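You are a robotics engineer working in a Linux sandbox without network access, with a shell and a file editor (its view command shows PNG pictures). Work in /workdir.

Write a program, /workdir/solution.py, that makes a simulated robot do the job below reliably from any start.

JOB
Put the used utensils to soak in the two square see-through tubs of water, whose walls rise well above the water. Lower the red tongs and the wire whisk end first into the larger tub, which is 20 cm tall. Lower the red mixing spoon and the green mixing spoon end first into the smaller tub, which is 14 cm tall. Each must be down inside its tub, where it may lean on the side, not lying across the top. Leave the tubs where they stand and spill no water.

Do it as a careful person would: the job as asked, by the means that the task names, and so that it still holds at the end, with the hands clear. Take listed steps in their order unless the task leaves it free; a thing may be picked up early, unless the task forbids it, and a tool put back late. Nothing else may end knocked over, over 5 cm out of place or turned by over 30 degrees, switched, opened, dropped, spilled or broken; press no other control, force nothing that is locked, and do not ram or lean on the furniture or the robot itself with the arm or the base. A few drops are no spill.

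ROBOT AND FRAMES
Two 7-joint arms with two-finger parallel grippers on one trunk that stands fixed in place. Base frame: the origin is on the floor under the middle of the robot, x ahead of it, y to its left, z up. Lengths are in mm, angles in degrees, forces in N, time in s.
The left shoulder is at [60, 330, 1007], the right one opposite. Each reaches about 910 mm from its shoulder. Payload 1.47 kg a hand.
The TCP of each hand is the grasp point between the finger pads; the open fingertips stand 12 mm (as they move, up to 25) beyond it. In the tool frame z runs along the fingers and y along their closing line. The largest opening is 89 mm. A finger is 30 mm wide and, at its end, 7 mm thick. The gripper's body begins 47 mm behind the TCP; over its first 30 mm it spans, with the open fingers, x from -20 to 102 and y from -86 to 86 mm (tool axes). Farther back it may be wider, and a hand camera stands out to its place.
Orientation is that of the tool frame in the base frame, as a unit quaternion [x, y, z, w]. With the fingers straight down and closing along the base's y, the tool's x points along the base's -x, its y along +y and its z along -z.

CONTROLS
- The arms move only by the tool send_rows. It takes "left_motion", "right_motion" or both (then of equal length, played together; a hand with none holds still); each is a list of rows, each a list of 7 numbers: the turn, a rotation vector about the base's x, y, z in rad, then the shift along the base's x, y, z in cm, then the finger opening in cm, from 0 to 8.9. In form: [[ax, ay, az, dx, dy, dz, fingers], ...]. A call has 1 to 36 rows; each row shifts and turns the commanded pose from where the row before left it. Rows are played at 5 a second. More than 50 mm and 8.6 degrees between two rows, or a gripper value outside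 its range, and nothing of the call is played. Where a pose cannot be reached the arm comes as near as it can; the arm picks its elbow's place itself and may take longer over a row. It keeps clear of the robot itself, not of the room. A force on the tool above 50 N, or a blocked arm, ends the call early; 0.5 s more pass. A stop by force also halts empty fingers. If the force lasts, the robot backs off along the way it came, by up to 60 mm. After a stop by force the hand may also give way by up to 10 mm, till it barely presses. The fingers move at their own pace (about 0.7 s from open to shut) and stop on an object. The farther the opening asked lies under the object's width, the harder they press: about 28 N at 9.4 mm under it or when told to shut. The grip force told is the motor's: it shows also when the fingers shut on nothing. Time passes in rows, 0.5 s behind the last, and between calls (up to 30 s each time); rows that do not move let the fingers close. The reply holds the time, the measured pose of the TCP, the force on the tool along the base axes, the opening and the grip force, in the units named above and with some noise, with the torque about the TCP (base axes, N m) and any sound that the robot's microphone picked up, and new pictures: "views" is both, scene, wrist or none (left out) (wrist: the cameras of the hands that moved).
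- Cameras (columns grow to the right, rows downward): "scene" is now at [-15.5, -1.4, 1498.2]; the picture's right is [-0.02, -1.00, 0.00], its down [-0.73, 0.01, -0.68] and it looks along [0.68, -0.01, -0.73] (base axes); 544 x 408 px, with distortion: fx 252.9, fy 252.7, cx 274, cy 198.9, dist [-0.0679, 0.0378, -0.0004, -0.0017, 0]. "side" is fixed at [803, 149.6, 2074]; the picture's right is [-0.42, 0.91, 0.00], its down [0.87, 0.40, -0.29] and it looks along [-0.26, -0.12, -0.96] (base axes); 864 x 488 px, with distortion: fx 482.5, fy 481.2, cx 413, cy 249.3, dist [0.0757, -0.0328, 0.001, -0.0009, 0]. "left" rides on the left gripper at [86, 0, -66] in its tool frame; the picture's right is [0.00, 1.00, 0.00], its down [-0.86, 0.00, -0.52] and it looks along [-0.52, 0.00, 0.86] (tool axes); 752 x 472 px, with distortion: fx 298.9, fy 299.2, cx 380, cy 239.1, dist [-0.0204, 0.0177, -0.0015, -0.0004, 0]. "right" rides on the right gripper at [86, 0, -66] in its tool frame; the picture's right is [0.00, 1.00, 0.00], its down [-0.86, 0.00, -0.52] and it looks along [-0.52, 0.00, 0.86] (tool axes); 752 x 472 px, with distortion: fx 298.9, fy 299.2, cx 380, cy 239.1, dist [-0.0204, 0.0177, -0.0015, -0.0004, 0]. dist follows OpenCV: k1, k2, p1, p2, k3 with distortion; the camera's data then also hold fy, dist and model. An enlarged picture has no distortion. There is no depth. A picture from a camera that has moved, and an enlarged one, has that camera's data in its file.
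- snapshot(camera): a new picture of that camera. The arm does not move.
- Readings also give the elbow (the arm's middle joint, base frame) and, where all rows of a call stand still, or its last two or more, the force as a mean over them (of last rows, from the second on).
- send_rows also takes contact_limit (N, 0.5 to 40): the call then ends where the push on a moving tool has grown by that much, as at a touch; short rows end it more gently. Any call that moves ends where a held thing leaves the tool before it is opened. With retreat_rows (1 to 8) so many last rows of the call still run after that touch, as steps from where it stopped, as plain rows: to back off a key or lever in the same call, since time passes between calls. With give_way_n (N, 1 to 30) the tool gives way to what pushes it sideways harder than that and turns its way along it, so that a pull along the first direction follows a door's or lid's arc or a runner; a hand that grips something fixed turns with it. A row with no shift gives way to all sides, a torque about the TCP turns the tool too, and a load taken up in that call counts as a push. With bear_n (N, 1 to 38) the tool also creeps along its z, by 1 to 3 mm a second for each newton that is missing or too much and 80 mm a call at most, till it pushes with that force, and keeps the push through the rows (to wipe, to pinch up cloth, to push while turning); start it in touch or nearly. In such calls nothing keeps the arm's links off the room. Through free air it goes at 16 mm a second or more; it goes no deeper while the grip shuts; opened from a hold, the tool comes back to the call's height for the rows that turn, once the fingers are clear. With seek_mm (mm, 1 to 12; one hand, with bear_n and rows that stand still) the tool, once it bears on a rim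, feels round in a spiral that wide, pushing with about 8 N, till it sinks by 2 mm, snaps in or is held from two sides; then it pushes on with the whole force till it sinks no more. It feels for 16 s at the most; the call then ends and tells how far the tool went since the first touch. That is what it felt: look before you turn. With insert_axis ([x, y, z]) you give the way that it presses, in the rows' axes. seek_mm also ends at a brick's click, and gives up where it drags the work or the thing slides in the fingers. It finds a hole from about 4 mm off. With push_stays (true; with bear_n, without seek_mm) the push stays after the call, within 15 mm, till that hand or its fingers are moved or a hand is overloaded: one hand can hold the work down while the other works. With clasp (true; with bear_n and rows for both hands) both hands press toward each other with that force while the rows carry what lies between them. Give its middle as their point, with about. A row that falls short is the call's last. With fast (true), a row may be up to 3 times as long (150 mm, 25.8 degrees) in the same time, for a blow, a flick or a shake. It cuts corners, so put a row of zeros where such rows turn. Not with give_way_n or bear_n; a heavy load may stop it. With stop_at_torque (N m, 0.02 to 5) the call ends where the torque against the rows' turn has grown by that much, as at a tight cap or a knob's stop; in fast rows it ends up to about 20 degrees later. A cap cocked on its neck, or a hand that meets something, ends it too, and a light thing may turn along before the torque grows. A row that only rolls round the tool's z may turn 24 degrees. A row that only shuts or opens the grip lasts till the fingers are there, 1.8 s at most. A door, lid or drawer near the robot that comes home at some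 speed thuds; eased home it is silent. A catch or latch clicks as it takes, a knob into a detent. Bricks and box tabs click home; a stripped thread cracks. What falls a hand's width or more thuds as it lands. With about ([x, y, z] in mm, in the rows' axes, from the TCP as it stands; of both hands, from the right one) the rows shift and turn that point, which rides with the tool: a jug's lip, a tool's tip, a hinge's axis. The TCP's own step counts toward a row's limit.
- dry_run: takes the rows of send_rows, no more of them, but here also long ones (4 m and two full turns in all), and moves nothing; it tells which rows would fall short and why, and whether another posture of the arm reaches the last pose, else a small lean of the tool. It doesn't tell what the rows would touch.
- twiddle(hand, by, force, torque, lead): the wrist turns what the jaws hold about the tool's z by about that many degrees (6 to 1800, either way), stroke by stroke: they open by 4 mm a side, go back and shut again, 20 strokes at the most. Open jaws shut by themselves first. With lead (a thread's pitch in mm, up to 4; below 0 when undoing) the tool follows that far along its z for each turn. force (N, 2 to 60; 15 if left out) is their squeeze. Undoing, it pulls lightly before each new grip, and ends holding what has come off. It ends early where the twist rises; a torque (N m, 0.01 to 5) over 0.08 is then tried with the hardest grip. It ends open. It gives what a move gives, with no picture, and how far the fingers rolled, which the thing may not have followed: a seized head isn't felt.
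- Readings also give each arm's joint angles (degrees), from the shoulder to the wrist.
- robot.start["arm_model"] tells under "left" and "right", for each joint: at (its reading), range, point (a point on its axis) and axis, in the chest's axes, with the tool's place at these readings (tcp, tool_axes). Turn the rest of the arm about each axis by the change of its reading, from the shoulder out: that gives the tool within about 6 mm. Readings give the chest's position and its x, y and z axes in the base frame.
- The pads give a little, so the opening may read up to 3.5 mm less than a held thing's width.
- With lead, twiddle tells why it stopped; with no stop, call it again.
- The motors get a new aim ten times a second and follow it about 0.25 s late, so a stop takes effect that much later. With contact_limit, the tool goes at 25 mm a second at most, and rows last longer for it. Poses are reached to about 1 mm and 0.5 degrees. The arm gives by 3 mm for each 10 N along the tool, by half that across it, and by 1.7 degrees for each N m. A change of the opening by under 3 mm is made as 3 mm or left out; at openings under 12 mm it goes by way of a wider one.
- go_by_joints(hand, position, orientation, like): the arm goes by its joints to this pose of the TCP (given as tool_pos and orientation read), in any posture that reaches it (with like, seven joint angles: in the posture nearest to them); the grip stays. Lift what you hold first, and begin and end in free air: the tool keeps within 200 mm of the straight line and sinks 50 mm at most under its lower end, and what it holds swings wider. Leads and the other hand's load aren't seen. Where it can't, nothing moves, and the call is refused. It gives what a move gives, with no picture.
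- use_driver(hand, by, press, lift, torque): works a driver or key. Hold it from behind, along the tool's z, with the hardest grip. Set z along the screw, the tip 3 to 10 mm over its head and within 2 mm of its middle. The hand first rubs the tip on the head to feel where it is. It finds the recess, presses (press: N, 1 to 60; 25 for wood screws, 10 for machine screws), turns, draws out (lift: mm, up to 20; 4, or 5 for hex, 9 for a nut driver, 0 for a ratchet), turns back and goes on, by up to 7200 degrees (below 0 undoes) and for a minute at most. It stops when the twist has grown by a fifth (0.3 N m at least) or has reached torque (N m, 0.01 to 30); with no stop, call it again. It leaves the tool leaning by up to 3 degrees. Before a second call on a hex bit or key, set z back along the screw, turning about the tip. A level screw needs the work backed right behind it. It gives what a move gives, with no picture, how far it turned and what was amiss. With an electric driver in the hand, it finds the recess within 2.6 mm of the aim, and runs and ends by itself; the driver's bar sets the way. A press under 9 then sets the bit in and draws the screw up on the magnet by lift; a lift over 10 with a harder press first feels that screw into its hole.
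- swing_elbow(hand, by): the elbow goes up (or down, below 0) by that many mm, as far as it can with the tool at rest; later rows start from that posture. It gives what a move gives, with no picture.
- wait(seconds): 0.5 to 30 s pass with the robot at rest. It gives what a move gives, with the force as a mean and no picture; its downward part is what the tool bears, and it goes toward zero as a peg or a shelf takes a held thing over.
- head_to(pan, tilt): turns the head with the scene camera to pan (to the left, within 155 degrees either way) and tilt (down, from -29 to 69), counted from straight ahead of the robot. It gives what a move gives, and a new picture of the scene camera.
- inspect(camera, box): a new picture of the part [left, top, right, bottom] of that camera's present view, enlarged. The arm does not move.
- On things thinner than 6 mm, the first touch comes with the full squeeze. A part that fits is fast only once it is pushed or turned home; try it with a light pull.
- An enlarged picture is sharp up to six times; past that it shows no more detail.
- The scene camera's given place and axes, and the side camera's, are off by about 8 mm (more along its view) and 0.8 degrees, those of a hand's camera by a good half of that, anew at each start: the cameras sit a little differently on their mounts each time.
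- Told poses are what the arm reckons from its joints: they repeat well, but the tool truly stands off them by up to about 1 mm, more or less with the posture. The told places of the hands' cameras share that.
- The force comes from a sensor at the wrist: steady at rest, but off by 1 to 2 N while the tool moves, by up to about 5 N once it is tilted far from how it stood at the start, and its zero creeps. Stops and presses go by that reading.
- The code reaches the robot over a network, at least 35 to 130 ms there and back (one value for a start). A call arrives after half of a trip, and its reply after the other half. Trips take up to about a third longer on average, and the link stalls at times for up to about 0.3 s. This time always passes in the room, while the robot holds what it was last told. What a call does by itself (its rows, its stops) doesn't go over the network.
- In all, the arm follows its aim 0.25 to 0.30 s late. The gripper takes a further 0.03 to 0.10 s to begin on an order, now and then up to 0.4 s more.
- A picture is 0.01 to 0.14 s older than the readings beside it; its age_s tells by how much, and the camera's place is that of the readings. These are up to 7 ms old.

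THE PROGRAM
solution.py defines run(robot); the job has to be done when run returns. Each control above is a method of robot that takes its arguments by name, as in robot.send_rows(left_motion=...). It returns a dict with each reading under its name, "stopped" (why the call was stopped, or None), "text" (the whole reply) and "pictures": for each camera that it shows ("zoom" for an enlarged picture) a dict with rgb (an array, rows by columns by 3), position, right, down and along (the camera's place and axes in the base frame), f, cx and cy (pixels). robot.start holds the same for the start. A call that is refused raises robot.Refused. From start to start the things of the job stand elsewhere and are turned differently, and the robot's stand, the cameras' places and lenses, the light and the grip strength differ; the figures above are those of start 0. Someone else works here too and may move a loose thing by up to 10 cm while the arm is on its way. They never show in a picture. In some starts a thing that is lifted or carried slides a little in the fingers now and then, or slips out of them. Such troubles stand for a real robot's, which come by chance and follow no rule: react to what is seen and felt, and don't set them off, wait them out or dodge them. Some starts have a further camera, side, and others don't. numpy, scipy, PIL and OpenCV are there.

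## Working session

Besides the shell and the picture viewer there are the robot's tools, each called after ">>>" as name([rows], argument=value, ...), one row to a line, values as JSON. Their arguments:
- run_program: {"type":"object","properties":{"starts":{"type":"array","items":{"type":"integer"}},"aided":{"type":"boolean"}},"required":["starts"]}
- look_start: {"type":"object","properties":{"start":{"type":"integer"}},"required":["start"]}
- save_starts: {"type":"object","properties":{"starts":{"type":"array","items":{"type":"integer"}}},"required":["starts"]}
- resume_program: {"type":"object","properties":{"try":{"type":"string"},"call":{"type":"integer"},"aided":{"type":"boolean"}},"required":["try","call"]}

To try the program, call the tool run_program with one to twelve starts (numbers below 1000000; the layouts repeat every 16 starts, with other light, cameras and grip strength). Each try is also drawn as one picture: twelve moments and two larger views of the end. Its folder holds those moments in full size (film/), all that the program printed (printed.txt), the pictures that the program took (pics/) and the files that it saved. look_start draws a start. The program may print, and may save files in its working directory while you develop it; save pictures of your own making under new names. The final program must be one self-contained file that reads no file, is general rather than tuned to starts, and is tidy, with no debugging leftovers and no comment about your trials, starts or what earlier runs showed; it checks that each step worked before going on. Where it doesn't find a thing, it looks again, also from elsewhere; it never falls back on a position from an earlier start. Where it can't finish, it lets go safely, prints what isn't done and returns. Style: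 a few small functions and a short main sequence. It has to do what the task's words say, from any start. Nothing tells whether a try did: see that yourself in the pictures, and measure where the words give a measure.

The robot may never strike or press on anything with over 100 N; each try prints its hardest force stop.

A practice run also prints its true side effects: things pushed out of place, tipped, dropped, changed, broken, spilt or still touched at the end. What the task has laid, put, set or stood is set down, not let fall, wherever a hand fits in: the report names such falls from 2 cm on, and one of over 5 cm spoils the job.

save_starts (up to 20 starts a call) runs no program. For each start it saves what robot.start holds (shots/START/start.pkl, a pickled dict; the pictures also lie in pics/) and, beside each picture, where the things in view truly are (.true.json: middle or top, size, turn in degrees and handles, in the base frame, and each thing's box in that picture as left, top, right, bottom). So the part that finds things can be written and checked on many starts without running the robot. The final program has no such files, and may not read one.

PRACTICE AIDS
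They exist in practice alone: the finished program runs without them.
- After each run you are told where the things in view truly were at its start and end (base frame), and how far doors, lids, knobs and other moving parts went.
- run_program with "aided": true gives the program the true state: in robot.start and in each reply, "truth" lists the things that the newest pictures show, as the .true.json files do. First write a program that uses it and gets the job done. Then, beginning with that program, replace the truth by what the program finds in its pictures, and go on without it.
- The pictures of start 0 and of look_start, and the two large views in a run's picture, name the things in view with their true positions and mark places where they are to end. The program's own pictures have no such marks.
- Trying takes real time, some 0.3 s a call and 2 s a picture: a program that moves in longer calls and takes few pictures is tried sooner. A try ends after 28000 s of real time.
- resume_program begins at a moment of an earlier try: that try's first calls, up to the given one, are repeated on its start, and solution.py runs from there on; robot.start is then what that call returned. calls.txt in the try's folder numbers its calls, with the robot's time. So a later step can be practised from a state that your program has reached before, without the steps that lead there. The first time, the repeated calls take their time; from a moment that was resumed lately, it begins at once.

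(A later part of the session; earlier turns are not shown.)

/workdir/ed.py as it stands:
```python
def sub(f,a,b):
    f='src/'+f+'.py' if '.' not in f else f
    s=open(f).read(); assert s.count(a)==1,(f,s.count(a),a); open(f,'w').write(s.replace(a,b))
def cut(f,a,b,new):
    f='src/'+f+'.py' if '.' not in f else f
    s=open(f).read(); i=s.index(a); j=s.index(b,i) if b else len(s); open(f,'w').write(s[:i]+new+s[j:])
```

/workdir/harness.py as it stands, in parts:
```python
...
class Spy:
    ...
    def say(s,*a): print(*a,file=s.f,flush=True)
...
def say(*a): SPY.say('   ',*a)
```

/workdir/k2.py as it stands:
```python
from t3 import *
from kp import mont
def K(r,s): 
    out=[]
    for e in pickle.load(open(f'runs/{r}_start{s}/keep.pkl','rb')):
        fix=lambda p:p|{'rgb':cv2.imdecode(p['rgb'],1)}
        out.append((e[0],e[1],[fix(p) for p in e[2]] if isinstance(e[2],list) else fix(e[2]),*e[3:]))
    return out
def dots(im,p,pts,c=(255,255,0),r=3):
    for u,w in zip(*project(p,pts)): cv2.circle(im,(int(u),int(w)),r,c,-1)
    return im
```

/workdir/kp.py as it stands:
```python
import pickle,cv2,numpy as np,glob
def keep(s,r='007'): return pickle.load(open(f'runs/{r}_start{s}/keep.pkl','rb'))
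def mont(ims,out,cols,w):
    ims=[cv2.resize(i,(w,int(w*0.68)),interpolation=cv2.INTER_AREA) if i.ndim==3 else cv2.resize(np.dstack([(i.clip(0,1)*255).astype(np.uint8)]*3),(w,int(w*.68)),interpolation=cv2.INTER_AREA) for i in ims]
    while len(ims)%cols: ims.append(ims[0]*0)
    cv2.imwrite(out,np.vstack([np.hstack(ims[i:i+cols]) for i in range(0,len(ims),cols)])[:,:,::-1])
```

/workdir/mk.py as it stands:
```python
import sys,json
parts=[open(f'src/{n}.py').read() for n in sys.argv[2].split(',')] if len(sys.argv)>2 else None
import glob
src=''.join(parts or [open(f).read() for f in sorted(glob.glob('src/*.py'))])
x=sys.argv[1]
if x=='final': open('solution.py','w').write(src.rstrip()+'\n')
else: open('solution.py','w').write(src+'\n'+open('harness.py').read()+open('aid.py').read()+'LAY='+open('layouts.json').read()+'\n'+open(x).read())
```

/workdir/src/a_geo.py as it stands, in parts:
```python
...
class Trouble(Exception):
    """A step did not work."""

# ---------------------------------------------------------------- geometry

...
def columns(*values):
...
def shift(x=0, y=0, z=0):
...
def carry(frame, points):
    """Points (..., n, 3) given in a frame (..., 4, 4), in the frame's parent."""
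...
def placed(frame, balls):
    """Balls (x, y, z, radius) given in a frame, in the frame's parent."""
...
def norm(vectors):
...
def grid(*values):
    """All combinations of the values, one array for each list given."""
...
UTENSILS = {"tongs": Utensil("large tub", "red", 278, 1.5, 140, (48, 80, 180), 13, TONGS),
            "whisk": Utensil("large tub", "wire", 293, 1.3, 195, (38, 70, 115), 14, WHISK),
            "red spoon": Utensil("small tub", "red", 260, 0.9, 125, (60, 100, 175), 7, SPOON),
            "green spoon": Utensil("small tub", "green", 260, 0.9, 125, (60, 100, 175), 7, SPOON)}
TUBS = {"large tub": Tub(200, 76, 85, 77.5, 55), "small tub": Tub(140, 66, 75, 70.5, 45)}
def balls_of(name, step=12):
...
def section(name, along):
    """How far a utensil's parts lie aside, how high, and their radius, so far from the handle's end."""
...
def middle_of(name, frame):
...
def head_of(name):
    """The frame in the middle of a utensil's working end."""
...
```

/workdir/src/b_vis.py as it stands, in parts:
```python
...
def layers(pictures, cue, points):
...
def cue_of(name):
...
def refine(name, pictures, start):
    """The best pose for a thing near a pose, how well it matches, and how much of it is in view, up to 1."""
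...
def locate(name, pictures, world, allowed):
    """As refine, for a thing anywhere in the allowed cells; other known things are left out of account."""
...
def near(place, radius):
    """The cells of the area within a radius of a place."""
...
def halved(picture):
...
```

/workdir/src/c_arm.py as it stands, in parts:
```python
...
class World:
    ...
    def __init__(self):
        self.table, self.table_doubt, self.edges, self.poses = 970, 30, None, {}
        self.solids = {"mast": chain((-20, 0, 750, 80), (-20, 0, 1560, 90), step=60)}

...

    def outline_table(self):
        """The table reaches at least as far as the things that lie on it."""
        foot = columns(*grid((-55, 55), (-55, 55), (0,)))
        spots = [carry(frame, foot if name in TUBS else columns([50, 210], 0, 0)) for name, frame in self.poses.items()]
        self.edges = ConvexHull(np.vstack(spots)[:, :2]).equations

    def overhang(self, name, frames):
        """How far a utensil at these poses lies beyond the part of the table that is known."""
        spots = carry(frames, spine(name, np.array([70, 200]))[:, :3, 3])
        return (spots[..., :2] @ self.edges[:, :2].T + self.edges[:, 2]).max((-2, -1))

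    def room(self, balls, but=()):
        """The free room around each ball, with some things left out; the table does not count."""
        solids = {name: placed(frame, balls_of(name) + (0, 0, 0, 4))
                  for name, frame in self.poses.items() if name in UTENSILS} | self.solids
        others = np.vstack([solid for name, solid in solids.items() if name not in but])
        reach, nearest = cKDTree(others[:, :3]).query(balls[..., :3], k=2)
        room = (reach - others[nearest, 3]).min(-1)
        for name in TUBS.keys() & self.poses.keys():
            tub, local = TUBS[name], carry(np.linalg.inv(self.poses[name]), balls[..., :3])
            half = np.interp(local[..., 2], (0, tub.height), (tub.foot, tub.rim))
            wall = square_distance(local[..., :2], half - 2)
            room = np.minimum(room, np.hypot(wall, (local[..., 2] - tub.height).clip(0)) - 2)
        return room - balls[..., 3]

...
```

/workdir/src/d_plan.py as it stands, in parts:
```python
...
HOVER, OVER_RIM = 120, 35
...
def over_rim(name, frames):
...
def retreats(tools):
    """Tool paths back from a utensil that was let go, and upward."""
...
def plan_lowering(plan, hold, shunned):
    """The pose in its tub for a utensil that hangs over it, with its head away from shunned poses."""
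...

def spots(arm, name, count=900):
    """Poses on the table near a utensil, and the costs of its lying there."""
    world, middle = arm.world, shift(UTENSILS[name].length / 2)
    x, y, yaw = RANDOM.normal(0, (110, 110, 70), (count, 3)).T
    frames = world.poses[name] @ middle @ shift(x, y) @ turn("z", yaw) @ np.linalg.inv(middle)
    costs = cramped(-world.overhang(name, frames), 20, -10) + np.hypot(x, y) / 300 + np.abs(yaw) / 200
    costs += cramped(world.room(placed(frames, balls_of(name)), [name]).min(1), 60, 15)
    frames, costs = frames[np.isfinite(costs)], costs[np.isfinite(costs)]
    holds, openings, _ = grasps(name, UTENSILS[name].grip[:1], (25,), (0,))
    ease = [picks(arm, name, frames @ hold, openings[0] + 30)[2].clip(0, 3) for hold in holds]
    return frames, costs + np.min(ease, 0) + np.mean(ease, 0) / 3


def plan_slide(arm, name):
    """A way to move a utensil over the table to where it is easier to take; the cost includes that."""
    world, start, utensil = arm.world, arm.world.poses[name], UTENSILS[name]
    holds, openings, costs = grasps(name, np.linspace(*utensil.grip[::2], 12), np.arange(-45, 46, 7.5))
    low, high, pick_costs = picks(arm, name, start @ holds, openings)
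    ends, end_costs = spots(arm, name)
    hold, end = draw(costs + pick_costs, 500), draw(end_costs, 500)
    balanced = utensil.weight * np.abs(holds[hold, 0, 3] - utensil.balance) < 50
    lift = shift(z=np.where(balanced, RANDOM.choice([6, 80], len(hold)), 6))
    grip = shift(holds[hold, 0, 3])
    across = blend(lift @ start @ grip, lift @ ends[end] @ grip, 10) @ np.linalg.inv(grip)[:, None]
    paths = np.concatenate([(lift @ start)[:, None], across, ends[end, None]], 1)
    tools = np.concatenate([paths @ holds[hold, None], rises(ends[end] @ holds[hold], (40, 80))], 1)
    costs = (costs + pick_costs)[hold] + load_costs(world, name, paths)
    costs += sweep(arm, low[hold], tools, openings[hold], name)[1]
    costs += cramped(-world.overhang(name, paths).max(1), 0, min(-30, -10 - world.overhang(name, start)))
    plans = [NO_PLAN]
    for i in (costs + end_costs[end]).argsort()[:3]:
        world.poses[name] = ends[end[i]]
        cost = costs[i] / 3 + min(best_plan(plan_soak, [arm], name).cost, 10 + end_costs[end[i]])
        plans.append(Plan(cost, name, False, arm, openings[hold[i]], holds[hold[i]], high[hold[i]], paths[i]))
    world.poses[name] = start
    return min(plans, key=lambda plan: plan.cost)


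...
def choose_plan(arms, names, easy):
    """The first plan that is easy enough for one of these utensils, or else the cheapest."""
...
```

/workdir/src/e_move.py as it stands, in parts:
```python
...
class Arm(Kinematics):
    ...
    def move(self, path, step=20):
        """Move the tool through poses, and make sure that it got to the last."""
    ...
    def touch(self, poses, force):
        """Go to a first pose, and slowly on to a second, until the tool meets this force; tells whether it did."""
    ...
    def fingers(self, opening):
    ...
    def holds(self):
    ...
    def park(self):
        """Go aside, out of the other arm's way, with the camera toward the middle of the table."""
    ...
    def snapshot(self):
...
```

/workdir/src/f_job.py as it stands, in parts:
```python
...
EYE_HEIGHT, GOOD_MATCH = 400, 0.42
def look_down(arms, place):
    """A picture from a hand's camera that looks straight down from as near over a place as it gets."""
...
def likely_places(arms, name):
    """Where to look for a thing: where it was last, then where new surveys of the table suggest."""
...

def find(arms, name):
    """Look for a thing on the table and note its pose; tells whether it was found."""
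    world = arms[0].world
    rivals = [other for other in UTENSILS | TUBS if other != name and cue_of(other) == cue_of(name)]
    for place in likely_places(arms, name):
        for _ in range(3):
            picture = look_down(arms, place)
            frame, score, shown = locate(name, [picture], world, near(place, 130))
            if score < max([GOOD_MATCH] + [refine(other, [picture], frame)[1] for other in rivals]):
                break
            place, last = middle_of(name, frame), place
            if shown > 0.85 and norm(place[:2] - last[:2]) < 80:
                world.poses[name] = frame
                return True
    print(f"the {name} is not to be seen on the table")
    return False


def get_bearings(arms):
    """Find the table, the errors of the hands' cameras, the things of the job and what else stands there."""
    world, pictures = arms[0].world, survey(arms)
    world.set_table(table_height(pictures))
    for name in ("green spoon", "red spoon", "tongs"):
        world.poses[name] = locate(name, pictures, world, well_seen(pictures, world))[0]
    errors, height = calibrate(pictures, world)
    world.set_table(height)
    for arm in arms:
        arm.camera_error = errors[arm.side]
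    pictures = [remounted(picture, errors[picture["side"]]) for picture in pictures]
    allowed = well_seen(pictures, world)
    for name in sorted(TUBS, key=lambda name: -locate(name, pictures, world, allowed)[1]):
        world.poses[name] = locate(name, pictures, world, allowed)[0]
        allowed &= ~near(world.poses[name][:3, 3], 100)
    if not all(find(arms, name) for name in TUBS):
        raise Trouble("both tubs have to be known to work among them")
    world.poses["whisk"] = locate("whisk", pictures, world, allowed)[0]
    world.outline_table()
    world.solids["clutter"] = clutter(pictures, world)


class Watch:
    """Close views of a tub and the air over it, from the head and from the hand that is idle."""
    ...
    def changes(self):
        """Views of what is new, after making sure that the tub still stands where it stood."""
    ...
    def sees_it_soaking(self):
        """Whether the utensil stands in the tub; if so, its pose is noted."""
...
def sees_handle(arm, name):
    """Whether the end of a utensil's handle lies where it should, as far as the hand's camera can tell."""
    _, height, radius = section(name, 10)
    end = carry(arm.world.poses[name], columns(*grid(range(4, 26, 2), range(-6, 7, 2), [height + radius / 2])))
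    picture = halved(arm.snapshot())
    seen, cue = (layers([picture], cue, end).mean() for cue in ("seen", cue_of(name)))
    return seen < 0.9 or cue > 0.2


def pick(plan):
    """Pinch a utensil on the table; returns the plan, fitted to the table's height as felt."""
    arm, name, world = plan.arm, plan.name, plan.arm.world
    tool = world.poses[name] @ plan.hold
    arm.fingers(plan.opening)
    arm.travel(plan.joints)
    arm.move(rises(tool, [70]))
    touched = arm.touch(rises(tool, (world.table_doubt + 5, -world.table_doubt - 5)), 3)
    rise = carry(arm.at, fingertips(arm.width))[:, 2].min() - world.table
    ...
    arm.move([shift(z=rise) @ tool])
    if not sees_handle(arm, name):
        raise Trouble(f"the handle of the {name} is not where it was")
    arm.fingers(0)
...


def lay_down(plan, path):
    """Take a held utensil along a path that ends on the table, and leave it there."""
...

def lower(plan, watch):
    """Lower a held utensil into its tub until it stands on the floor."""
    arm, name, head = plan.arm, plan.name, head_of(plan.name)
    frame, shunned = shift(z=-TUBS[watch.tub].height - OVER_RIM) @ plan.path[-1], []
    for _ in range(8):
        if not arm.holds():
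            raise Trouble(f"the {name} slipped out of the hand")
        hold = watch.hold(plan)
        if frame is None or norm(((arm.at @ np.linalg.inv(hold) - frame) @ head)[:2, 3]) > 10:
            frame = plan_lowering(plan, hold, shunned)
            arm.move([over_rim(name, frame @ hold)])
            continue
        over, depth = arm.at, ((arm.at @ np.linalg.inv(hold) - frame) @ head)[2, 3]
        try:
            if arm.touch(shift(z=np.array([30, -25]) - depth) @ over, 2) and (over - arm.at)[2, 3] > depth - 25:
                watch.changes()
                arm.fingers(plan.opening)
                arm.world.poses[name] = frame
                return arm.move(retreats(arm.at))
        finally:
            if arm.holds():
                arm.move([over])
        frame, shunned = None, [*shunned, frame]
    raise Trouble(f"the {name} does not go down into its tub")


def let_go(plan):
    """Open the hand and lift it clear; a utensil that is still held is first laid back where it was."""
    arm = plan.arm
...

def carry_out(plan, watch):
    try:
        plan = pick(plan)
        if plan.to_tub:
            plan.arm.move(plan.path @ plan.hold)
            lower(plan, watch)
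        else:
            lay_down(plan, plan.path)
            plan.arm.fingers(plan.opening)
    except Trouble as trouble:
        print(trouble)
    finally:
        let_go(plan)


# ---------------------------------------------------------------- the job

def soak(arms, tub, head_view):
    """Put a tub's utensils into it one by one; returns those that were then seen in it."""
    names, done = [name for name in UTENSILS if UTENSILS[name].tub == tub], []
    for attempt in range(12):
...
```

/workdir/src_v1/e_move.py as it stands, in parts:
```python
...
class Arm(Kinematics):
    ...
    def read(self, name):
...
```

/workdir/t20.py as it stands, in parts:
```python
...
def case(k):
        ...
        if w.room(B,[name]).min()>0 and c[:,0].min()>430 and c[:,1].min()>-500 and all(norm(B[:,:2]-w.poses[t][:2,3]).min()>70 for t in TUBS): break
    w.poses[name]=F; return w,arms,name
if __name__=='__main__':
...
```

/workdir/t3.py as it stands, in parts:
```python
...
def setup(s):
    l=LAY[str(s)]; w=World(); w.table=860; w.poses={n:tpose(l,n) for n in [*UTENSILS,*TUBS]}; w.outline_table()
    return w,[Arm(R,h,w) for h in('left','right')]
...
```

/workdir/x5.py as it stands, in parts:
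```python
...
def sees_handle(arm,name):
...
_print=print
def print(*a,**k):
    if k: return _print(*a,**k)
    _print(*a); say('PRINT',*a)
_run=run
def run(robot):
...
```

```bash
cd /workdir && python3 - <<'E'
from ed import *
sub('d_plan','np.arange(-45, 46, 7.5))','np.arange(-60, 46, 7.5))')
sub('d_plan','count=900','count=1500')
sub('c_arm','''self.table, self.table_doubt, self.edges, self.poses = 970, 30, None, {}''','''self.table, self.table_doubt, self.poses = 970, 30, {}
        self.borne = []''')
cut('c_arm','    def outline_table','    def room','''    def found(self, name, frame):
        """Note a thing that rests on the table; the table reaches at least as far as such things."""
        self.poses[name] = frame
        feet = columns(*grid((-55, 55), (-55, 55), (0,))) if name in TUBS else columns([50, 210], 0, 0)
        self.borne.extend(carry(frame, feet)[:, :2])

    def overhang(self, name, frames):
        """How far a utensil at these poses lies beyond the part of the table that is known."""
        edges, feet = ConvexHull(self.borne).equations, carry(frames, columns([70, 200], 0, 0))
        return (feet[..., :2] @ edges[:, :2].T + edges[:, 2]).max((-2, -1))

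''')
s=open('src/c_arm.py').read().replace('def overhang(self, name, frames)','def overhang(self, frames)'); open('src/c_arm.py','w').write(s)
s=open('src/d_plan.py').read().replace('overhang(name, ','overhang('); open('src/d_plan.py','w').write(s)
sub('f_job','''                world.poses[name] = frame
                return True''','''                world.found(name, frame)
                return True''')
cut('f_job','''    if not all(find(arms, name) for name in TUBS)''','''    world.solids["clutter"]''','''    if not all(find(arms, name) for name in TUBS):
        raise Trouble("it is not safe to work without knowing where both tubs stand")
    world.poses["whisk"] = locate("whisk", pictures, world, allowed)[0]
    for name in UTENSILS:
        find(arms, name)
''')
sub('t3.py',"; w.outline_table()","; [w.found(n,F) for n,F in list(w.poses.items())]")
sub('t20.py',"    w.poses[name]=F; return","    w.found(name,F); return")
E
export OMP_NUM_THREADS=1 OPENBLAS_NUM_THREADS=1; (python3 t20.py '[14,15,25,36,46,54,55,60]+list(range(80,110))' > my/o1 2>&1 &  python3 t20.py 'range(110,160)' > my/o2 2>&1; wait); cat my/o1 my/o2 | grep -E 'yaw|Error'; cat my/o1 my/o2 | wc -l
```

```text
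14 tongs slide 15.3 [774. 268.] yaw 152 room 42/42
15 green slide 16.5 [ 905. -223.] yaw -160 room 86/65
25 red s slide 15.8 [ 841. -237.] yaw 127 room 193/121
46 red s tub 5.1 [ 746. -113.] yaw -133 room 87/39
55 green NONE [ 915. -234.] yaw -106 room 140/140
60 tongs slide 15.5 [852. 332.] yaw -167 room 3/3
87 red s slide 14.2 [ 781. -250.] yaw -166 room 94/87
98 whisk NONE [516. 238.] yaw 126 room 12/12
100 green slide 12.4 [ 744. -184.] yaw -135 room 5/5
104 red s slide 15.6 [ 755. -124.] yaw -95 room 45/25
108 tongs slide 15.9 [860. 410.] yaw -105 room 44/32
119 whisk slide 15.7 [515. 217.] yaw 9 room 31/31
126 whisk slide 10.9 [486. 250.] yaw 37 room 68/11
138 red s NONE [ 486. -199.] yaw -89 room 17/7
149 whisk NONE [582. 248.] yaw 71 room 8/8
152 red s NONE [727. -53.] yaw -78 room 3/3
88
```

```bash
cd /workdir && python3 - <<'E'
from ed import *
cut('f_job','def find(','def get_bearings','''def is_there(name, picture, world, frame, score):
    """Whether a match is good, is no better as another thing, and, for a utensil, lies outside the tubs."""
    rivals = [other for other in UTENSILS | TUBS if other != name and cue_of(other) == cue_of(name)]
    if score < max([GOOD_MATCH] + [refine(other, [picture], frame)[1] for other in rivals]):
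        return False
    return name in TUBS or all(norm(placed(frame, balls_of(name))[:, :2] - world.poses[tub][:2, 3]).min() > TUBS[tub].foot - 10
                               for tub in TUBS)


def find(arms, name):
    """Look for a thing on the table and note its pose; tells whether it was found."""
    world = arms[0].world
    for place in likely_places(arms, name):
        for _ in range(3):
            picture = look_down(arms, place)
            frame, score, shown = locate(name, [picture], world, near(place, 130))
            if not is_there(name, picture, world, frame, score):
                break
            place, last = middle_of(name, frame), place
            if shown > 0.85 and norm(place[:2] - last[:2]) < 80:
                world.found(name, frame)
                return True
    print(f"no {name} to be seen on the table")
    return False


''')
sub('f_job','< 0.35:','< 0.25:')
sub('f_job','''    end = carry(arm.world.poses[name], columns(*grid(range(4, 26, 2), range(-6, 7, 2), [height + radius / 2])))
    picture = halved(arm.snapshot())
    seen, cue = (layers([picture], cue, end).mean() for cue in ("seen", cue_of(name)))
''','''    end = carry(arm.world.poses[name], columns(np.c_[4:26:2], np.r_[-12:13:2], height + radius / 2))
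    picture = halved(arm.snapshot())
    seen, cue = (layers([picture], cue, end).max(-1).mean() for cue in ("seen", cue_of(name)))
''')
sub('f_job','''    if not sees_handle(arm, name):
''','''    if name not in world.doubted and not sees_handle(arm, name):
        world.doubted.add(name)
''')
sub('c_arm','        self.borne = []','        self.borne, self.doubted = [], set()')
cut('f_job','def lower(','def let_go','''def lower(plan, watch):
    """Lower a held utensil into its tub until it stands on the floor, and let it go."""
    arm, name, head = plan.arm, plan.name, head_of(plan.name)
    over, shunned, blocked = plan.path[-1], [], False
    for _ in range(9):
        if not arm.holds():
            raise Trouble(f"the {name} slipped out of the hand")
        hold = watch.hold(plan)
        if blocked or norm(((arm.at @ np.linalg.inv(hold) - over) @ head)[:3, 3]) > 12:
            over, blocked = over_rim(name, plan_lowering(plan, hold, shunned)), False
            arm.move([over @ hold])
            continue
        top, depth = arm.at, TUBS[watch.tub].height + OVER_RIM
        try:
            blocked = not arm.touch(shift(z=np.array([30, -25]) - depth) @ top, 2) or (top - arm.at)[2, 3] < depth - 25
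            if not blocked:
                watch.changes()
                arm.fingers(plan.opening)
                arm.world.poses[name] = shift(z=-depth) @ over
                return arm.move(retreats(arm.at))
            shunned.append(over)
        finally:
            if arm.holds():
                arm.move([top])
    raise Trouble(f"the {name} did not go down into the {watch.tub}")


''')
cut('f_job','def carry_out','# ------','''def carry_out(plan, watch):
    """Do as planned with a utensil, and end with the hand empty and clear; tells whether all went well."""
    try:
        plan = pick(plan)
        if plan.to_tub:
            plan.arm.move(plan.path @ plan.hold)
            lower(plan, watch)
        else:
            lay_down(plan, plan.path)
            plan.arm.fingers(plan.opening)
        return True
    except Trouble as trouble:
        print(trouble)
        return False
    finally:
        let_go(plan)


''')
cut('f_job','    names, done =','def run','''    names, soaking = [name for name in UTENSILS if UTENSILS[name].tub == tub], {}
    for attempt in range(16):
        try:
            names = [name for name in names if find(arms, name)]
            if not names or not find(arms, tub):
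                break
            for arm in arms:
                arm.park()
            plan = choose_plan(arms, names, easy=3 + attempt / 2)
            watch = Watch(next(arm for arm in arms if arm is not plan.arm), plan.name, head_view)
            went_well = carry_out(plan, watch)
            plan.arm.park()
            soaking[plan.name] = plan.to_tub and watch.sees_it_soaking()
            if went_well and soaking[plan.name]:
                names.remove(plan.name)
        except Trouble as trouble:
            print(trouble)
    return [name for name in soaking if soaking[name] and name not in names]


''')
sub('x5.py',"    _print(*a); say('PRINT',*a)","    say('PRINT',*a)\n    if 'seen' in str(a) or 'soaking' in str(a): _print(*a)")
E
cat > t15.py <<'E'
from k2 import *
class A: pass
out={}
for r,S in(('012',range(82,86)),('013',range(86,98))):
  for s in S:
    for e in K(r,s):
      if e[0]=='lying':
        _,name,p,F,at,tr=e; q=halved(p); _,h,rr=section(name,10); end=carry(F,columns(np.c_[4:26:2], np.r_[-12:13:2], h+rr/2))
        v,c=(layers([q], cue, end).max(-1).mean() for cue in ("seen", cue_of(name))); out.setdefault(name,[]).append('%.0f'%(c*10) if v>.9 else '-')
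for k,v in out.items(): print(k,*v)
E
python3 t15.py; cat > s.sh <<'E'
#!/bin/bash
# summary of a run: s.sh 012 [starts]
r=$1; shift; for d in $( [ $# = 0 ] && ls -d runs/${r}_start* || for s in "$@"; do echo runs/${r}_start$s; done ); do echo -n "${d#*start}: "; grep -v '^#' $d/dbg.txt | grep -vE 'LOCATE|PICKED|LIKE|CALIB|All four' | cut -c5-100 | sed -E 's/ spoon//; s/PLAN (..)[a-z]* (.)[a-z]* tub ([0-9.]+).*/| \1\/\2 \3/;  s/PLAN (..)[a-z]* (.)[a-z]* slide ([0-9.]+).*/| \1\/\2 slide \3/; s/HOLD [a-z]+ swing (\S+) slide (\S+).*/H\1,\2/; s/,-?0$//; s/LOWERING.*/L/; s/DOWN /D/; s/SOAKING [a-z]+ (.)[a-z]+ .*/\1/; s/PRINT the .* row ([0-9]+).*held thing.*/SLIP\1/; s/PRINT the handle.*/MOVED/; s/PRINT/!!/; s/CPU.*wall/|/' | tr '\n' ' ' | tr -s ' '; echo; done
E
python3 mk.py x5.py && python3 -c "import solution"
```

```text
tongs 9 - - 6 2 9 10 0 8 8 - 6 7 7 8 - 7 7 7 7 6 8 7 6 7 8 7 0 - 10 - 7 7 8 7 9 - 7
whisk - 10 7 10 10 10 10 - 8 10 - 10 10 10 10 10 - 10 10 10 - 0 10 10
red spoon 10 10 4 4 5 10 6 8 7 9 10 9 - 10 10 8 10 10 8 8 10 10
green spoon 10 10 - 10 10 6 10 10 10 10 10 10 10 10 10 - 8 10 10 10 10
```

>>> run_program(starts=[89,90,94,97,98,99,100,101,102,103,104,107], aided=true)

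```text
start 89: the program ran to its end; ended at 424 s after 225 calls; force stops 0; side effects: none; picture: runs/014_start89/film.png
truly, at the start (base frame, mm): tongs middle [595.0, 224.0, 875.0], turned 0.0 degrees; whisk middle [712.0, 333.0, 888.0], turned -10.0 degrees; mixing spoon middle [736.0, -248.0, 869.0], turned 91.0 degrees; mixing spoon middle [592.0, -453.0, 869.0], turned 18.0 degrees; clear tub middle [596.0, 83.0, 960.0], turned 163.0 degrees
truly, at the end (base frame, mm): tongs middle [652.0, 55.0, 1003.0], turned -159.0 degrees; whisk middle [618.0, 92.0, 990.0], turned -139.0 degrees; mixing spoon middle [585.0, -147.0, 952.0], turned -148.0 degrees; mixing spoon middle [537.0, -168.0, 955.0], turned 46.0 degrees
All four utensils are soaking.

start 90: the program ran to its end; ended at 421 s after 213 calls; force stops 0; side effects: none; picture: runs/014_start90/film.png
truly, at the start (base frame, mm): tongs middle [652.0, 233.0, 875.0], turned 3.0 degrees; whisk middle [653.0, 533.0, 888.0], turned 36.0 degrees; mixing spoon middle [512.0, -344.0, 869.0], turned 174.0 degrees; mixing spoon middle [533.0, -474.0, 869.0], turned -3.0 degrees; clear tub middle [478.0, 78.0, 960.0], turned -82.0 degrees
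truly, at the end (base frame, mm): tongs middle [538.0, 49.0, 999.0], turned -168.0 degrees; whisk middle [479.0, 121.0, 1009.0], turned -80.0 degrees; mixing spoon middle [600.0, -210.0, 957.0], turned 138.0 degrees; mixing spoon middle [543.0, -212.0, 960.0], turned -14.0 degrees
All four utensils are soaking.

start 94: the program ran to its end; ended at 393 s after 215 calls; force stops 0; side effects: none; picture: runs/014_start94/film.png
truly, at the start (base frame, mm): tongs middle [535.0, 355.0, 875.0], turned 5.0 degrees; whisk middle [555.0, 607.0, 888.0], turned -68.0 degrees; mixing spoon middle [560.0, -190.0, 869.0], turned 0.0 degrees; mixing spoon middle [674.0, -262.0, 869.0], turned 177.0 degrees; clear tub middle [601.0, -33.0, 930.0], turned 90.0 degrees
truly, at the end (base frame, mm): tongs middle [632.0, 112.0, 999.0], turned 151.0 degrees; whisk middle [567.0, 161.0, 1009.0], turned 44.0 degrees; mixing spoon middle [574.0, -58.0, 963.0], turned -20.0 degrees; mixing spoon middle [615.0, -19.0, 951.0], turned -134.0 degrees
All four utensils are soaking.

start 97: the program ran to its end; ended at 456 s after 241 calls; force stops 0; side effects: none; picture: runs/014_start97/film.png
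truly, at the start (base frame, mm): tongs middle [581.0, 178.0, 875.0], turned 109.0 degrees; whisk middle [599.0, 552.0, 888.0], turned -120.0 degrees; mixing spoon middle [671.0, -236.0, 869.0], turned -2.0 degrees; mixing spoon middle [599.0, -388.0, 869.0], turned -23.0 degrees; clear tub middle [535.0, -98.0, 930.0], turned -21.0 degrees
truly, at the end (base frame, mm): tongs middle [801.0, 87.0, 1008.0], turned -126.0 degrees; whisk middle [759.0, 124.0, 1001.0], turned -96.0 degrees; mixing spoon middle [528.0, -78.0, 952.0], turned -69.0 degrees; mixing spoon middle [542.0, -70.0, 957.0], turned -76.0 degrees
All four utensils are soaking.

start 98: the program ran to its end; ended at 534 s after 253 calls; force stops 0; side effects: none; picture: runs/014_start98/film.png
truly, at the start (base frame, mm): tongs middle [590.0, 319.0, 875.0], turned -174.0 degrees; whisk middle [654.0, 539.0, 888.0], turned -172.0 degrees; mixing spoon middle [564.0, -190.0, 869.0], turned 174.0 degrees; mixing spoon middle [538.0, -318.0, 869.0], turned -12.0 degrees; clear tub middle [429.0, 148.0, 960.0], turned 179.0 degrees
truly, at the end (base frame, mm): tongs middle [423.0, 122.0, 999.0], turned 42.0 degrees; whisk middle [388.0, 140.0, 993.0], turned 57.0 degrees; mixing spoon middle [646.0, 63.0, 951.0], turned -73.0 degrees; mixing spoon middle [622.0, 35.0, 954.0], turned 31.0 degrees
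All four utensils are soaking.

start 99: the program ran to its end; ended at 483 s after 234 calls; force stops 0; side effects: none; picture: runs/014_start99/film.png
truly, at the start (base frame, mm): tongs middle [811.0, 197.0, 875.0], turned 1.0 degrees; whisk middle [666.0, 436.0, 888.0], turned -74.0 degrees; mixing spoon middle [610.0, -290.0, 869.0], turned 0.0 degrees; mixing spoon middle [635.0, -425.0, 869.0], turned -150.0 degrees; clear tub middle [538.0, 62.0, 960.0], turned 79.0 degrees
truly, at the end (base frame, mm): tongs middle [493.0, 27.0, 997.0], turned 58.0 degrees; whisk middle [559.0, 100.0, 1009.0], turned -92.0 degrees; mixing spoon middle [843.0, -208.0, 951.0], turned 21.0 degrees; mixing spoon middle [874.0, -176.0, 956.0], turned -146.0 degrees
All four utensils are soaking.

start 100: the program ran to its end; ended at 431 s after 219 calls; force stops 0; side effects: none; picture: runs/014_start100/film.png
truly, at the start (base frame, mm): tongs middle [610.0, 260.0, 875.0], turned 13.0 degrees; whisk middle [693.0, 517.0, 888.0], turned 13.0 degrees; mixing spoon middle [466.0, -191.0, 869.0], turned -111.0 degrees; mixing spoon middle [707.0, -387.0, 869.0], turned 29.0 degrees; clear tub middle [546.0, 90.0, 960.0], turned -104.0 degrees
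truly, at the end (base frame, mm): tongs middle [588.0, 38.0, 994.0], turned 96.0 degrees; whisk middle [523.0, 149.0, 1009.0], turned -86.0 degrees; mixing spoon middle [693.0, -99.0, 953.0], turned -114.0 degrees; mixing spoon middle [647.0, -111.0, 959.0], turned 28.0 degrees
All four utensils are soaking.

start 101: the program ran to its end; ended at 549 s after 275 calls; force stops 0; side effects: tongs was dropped, not set down; tongs was let fall 12 cm into its place; picture: runs/014_start101/film.png
truly, at the start (base frame, mm): tongs middle [671.0, 261.0, 875.0], turned 177.0 degrees; whisk middle [607.0, 464.0, 888.0], turned -81.0 degrees; mixing spoon middle [508.0, -246.0, 868.0], turned 0.0 degrees; mixing spoon middle [728.0, -321.0, 869.0], turned 92.0 degrees; clear tub middle [582.0, -102.0, 930.0], turned 110.0 degrees
truly, at the end (base frame, mm): tongs middle [727.0, 513.0, 897.0], turned -122.0 degrees; whisk middle [628.0, 136.0, 1009.0], turned 19.0 degrees; mixing spoon middle [570.0, -120.0, 951.0], turned 60.0 degrees; mixing spoon middle [614.0, -116.0, 959.0], turned -170.0 degrees
no tongs to be seen on the table
Not seen in their tubs: tongs

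start 102: the program ran to its end; ended at 494 s after 265 calls; force stops 0; side effects: none; picture: runs/014_start102/film.png
truly, at the start (base frame, mm): tongs middle [493.0, 119.0, 875.0], turned 80.0 degrees; whisk middle [806.0, 364.0, 888.0], turned 88.0 degrees; mixing spoon middle [560.0, -290.0, 869.0], turned 0.0 degrees; mixing spoon middle [578.0, -434.0, 869.0], turned 168.0 degrees
truly, at the end (base frame, mm): tongs middle [705.0, 56.0, 1000.0], turned 154.0 degrees; whisk middle [860.0, 350.0, 888.0], turned 83.0 degrees; mixing spoon middle [783.0, -222.0, 950.0], turned -25.0 degrees; mixing spoon middle [826.0, -250.0, 955.0], turned 165.0 degrees
Not seen in their tubs: whisk

start 103: the program ran to its end; ended at 579 s after 314 calls; force stops 0; side effects: none; picture: runs/014_start103/film.png
truly, at the start (base frame, mm): tongs middle [662.0, 232.0, 875.0], turned -176.0 degrees; whisk middle [715.0, 404.0, 888.0], turned 20.0 degrees; mixing spoon middle [561.0, -275.0, 869.0], turned 1.0 degrees; mixing spoon middle [782.0, -385.0, 869.0], turned 13.0 degrees; clear tub middle [496.0, 91.0, 960.0], turned 3.0 degrees; clear tub middle [611.0, -100.0, 930.0], turned 179.0 degrees
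truly, at the end (base frame, mm): tongs middle [551.0, 98.0, 999.0], turned 177.0 degrees; whisk middle [455.0, 98.0, 1002.0], turned 13.0 degrees; mixing spoon middle [581.0, -120.0, 956.0], turned 61.0 degrees; mixing spoon middle [782.0, -385.0, 869.0], turned 13.0 degrees
no small tub to be seen on the table
Not seen in their tubs: green spoon

start 104: the program ran to its end; ended at 628 s after 331 calls; force stops 0; side effects: none; picture: runs/014_start104/film.png
truly, at the start (base frame, mm): tongs middle [663.0, 343.0, 875.0], turned -6.0 degrees; whisk middle [687.0, 481.0, 888.0], turned -161.0 degrees; mixing spoon middle [668.0, -215.0, 869.0], turned -4.0 degrees; mixing spoon middle [664.0, -320.0, 869.0], turned -163.0 degrees; clear tub middle [636.0, 149.0, 960.0], turned 94.0 degrees; clear tub middle [633.0, -49.0, 930.0], turned -80.0 degrees
truly, at the end (base frame, mm): tongs middle [588.0, 197.0, 995.0], turned 0.0 degrees; whisk middle [665.0, 113.0, 993.0], turned 136.0 degrees; mixing spoon middle [677.0, -293.0, 875.0], turned 29.0 degrees; mixing spoon middle [664.0, -319.0, 869.0], turned -163.0 degrees
Not seen in their tubs: red spoon, green spoon

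start 107: the program ran to its end; ended at 422 s after 207 calls; force stops 0; side effects: none; picture: runs/014_start107/film.png
truly, at the start (base frame, mm): tongs middle [652.0, 264.0, 875.0], turned 5.0 degrees; whisk middle [592.0, 477.0, 888.0], turned 84.0 degrees; mixing spoon middle [514.0, -221.0, 869.0], turned -3.0 degrees; mixing spoon middle [455.0, -361.0, 869.0], turned 160.0 degrees; clear tub middle [511.0, 106.0, 960.0], turned 14.0 degrees; clear tub middle [580.0, -100.0, 930.0], turned -90.0 degrees
truly, at the end (base frame, mm): tongs middle [566.0, 86.0, 1004.0], turned -147.0 degrees; whisk middle [500.0, 129.0, 1009.0], turned -91.0 degrees; mixing spoon middle [566.0, -117.0, 951.0], turned 49.0 degrees; mixing spoon middle [573.0, -127.0, 959.0], turned 98.0 degrees
All four utensils are soaking.
```

```bash
cd /workdir && ./s.sh 014
```

```text
100: | to/l slide 1.1 | to/l 1.6 H-0 D-2 T | wh/l 2.1 H4 L H4 D+0 T | re/r 0.2 H2 D+3 T | gr/r 0.4 H6,10 L H4 D-12 T | 970 
101: | wh/l 2.5 SLIP12 F | wh/l 1.7 H2 D+0 T | to/l slide 3.1 | to/l 1.0 SLIP34 F !! no tongs to be seen on the table | re/l 0.2 H-2 D+4 T | gr/r 1.3 H-4 D-14 T !! Not seen in their tubs: tongs | 1284 
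102: | to/r 1.3 H0 D+5 T | wh/l 3.1 MOVED F !! there is no way to do it !! there is no way to do it !! there is no way to do it !! there is no way to do it !! there is no way to do it !! there is no way to do it !! there is no way to do it !! there is no way to do it !! there is no way to do it !! there is no way to do it !! there is no way to do it !! there is no way to do it !! there is no way to do it !! there is no way to do it | re/l 1.2 H-6,10 L H-4 L H-6,5 D+2 T | gr/r 0.4 H-0 D+2 T !! Not seen in their tubs: whisk | 1071 
103: | to/l slide 2.1 !! the fingers missed the tongs | to/l slide 1.3 | to/l 1.3 H-4 L H-4 D+6 T | wh/l 2.0 SLIP22 F | wh/l 2.6 H-2 D+5 T | re/r 0.8 H6 L H10 D-9 T !! no small tub to be seen on the table !! Not seen in their tubs: green | 1253 
104: | to/l 1.9 H-4,5 L H-4,5 D+2 T | wh/l slide 2.3 | wh/l 1.8 SLIP23 F | wh/l slide 4.1 | wh/l 2.0 H-4 L H-4 D-2 T | re/r 0.9 SLIP16 F !! there is no way to do it !! there is no way to do it !! there is no way to do it !! there is no way to do it !! there is no way to do it !! there is no way to do it !! there is no way to do it !! there is no way to do it !! there is no way to do it !! there is no way to do it !! there is no way to do it !! there is no way to do it !! there is no way to do it !! there is no way to do it !! there is no way to do it !! Not seen in their tubs: red, green spoon | 1318 
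107: | to/l slide 0.9 | to/l 1.3 H-0 D-1 T | wh/l 1.8 H0 D+7 T | re/l 0.8 H-2 D-2 T | gr/r 0.8 H4 D-0 T | 938 
89: | to/l 1.9 MOVED F | to/l 3.3 H8 L H4 L H4 D+6 T | wh/l 2.0 H4 L H4 D-6 T | re/r 0.7 H2 D+1 T | gr/r 0.3 H10 L H8 D-1 T | 985 
90: | to/l slide 0.8 | to/l 1.0 H0 D+6 T | wh/l 1.8 H6 L H6 D-9 T | re/r 2.1 H-6 L H-6 D-9 T | gr/r 1.9 H2 D-2 T | 929 
94: | to/l 2.5 H-0 D+6 T | wh/l 1.8 H4 L H2 D-4 T | re/l 0.5 MOVED F | re/l 2.5 H4,5 L H0 L H4 L H4 D-1 T | gr/r 1.3 H2 D-2 T | 908 
97: | to/l slide 1.6 | to/l 2.2 H-18 L H-18 D-3 T | wh/l 3.1 H-4 L H-2 D-0 T | re/r 2.6 H-6 L H-6 D+4 T | gr/r 0.8 MOVED F | gr/r 0.5 H4 D+1 T | 1160 
98: | to/l 1.4 H-4 L H-4 D+7 T | wh/l slide 1.9 | wh/l 1.7 SLIP24 F | wh/l slide 2.1 | wh/l 2.2 H-4 L H-6 D-1 T | re/r 0.2 H-2 D+4 T | gr/r 1.2 H-2 D-3 T | 1149 
99: | to/l slide 1.6 MOVED | to/l slide 2.1 | to/l 2.6 H0 D+9 T | wh/l 2.1 H0 D+6 T | re/r 0.3 H2,5 D+3 T | gr/r 2.9 H-8 L H-2 L H-2 D-2 T | 1077 
```

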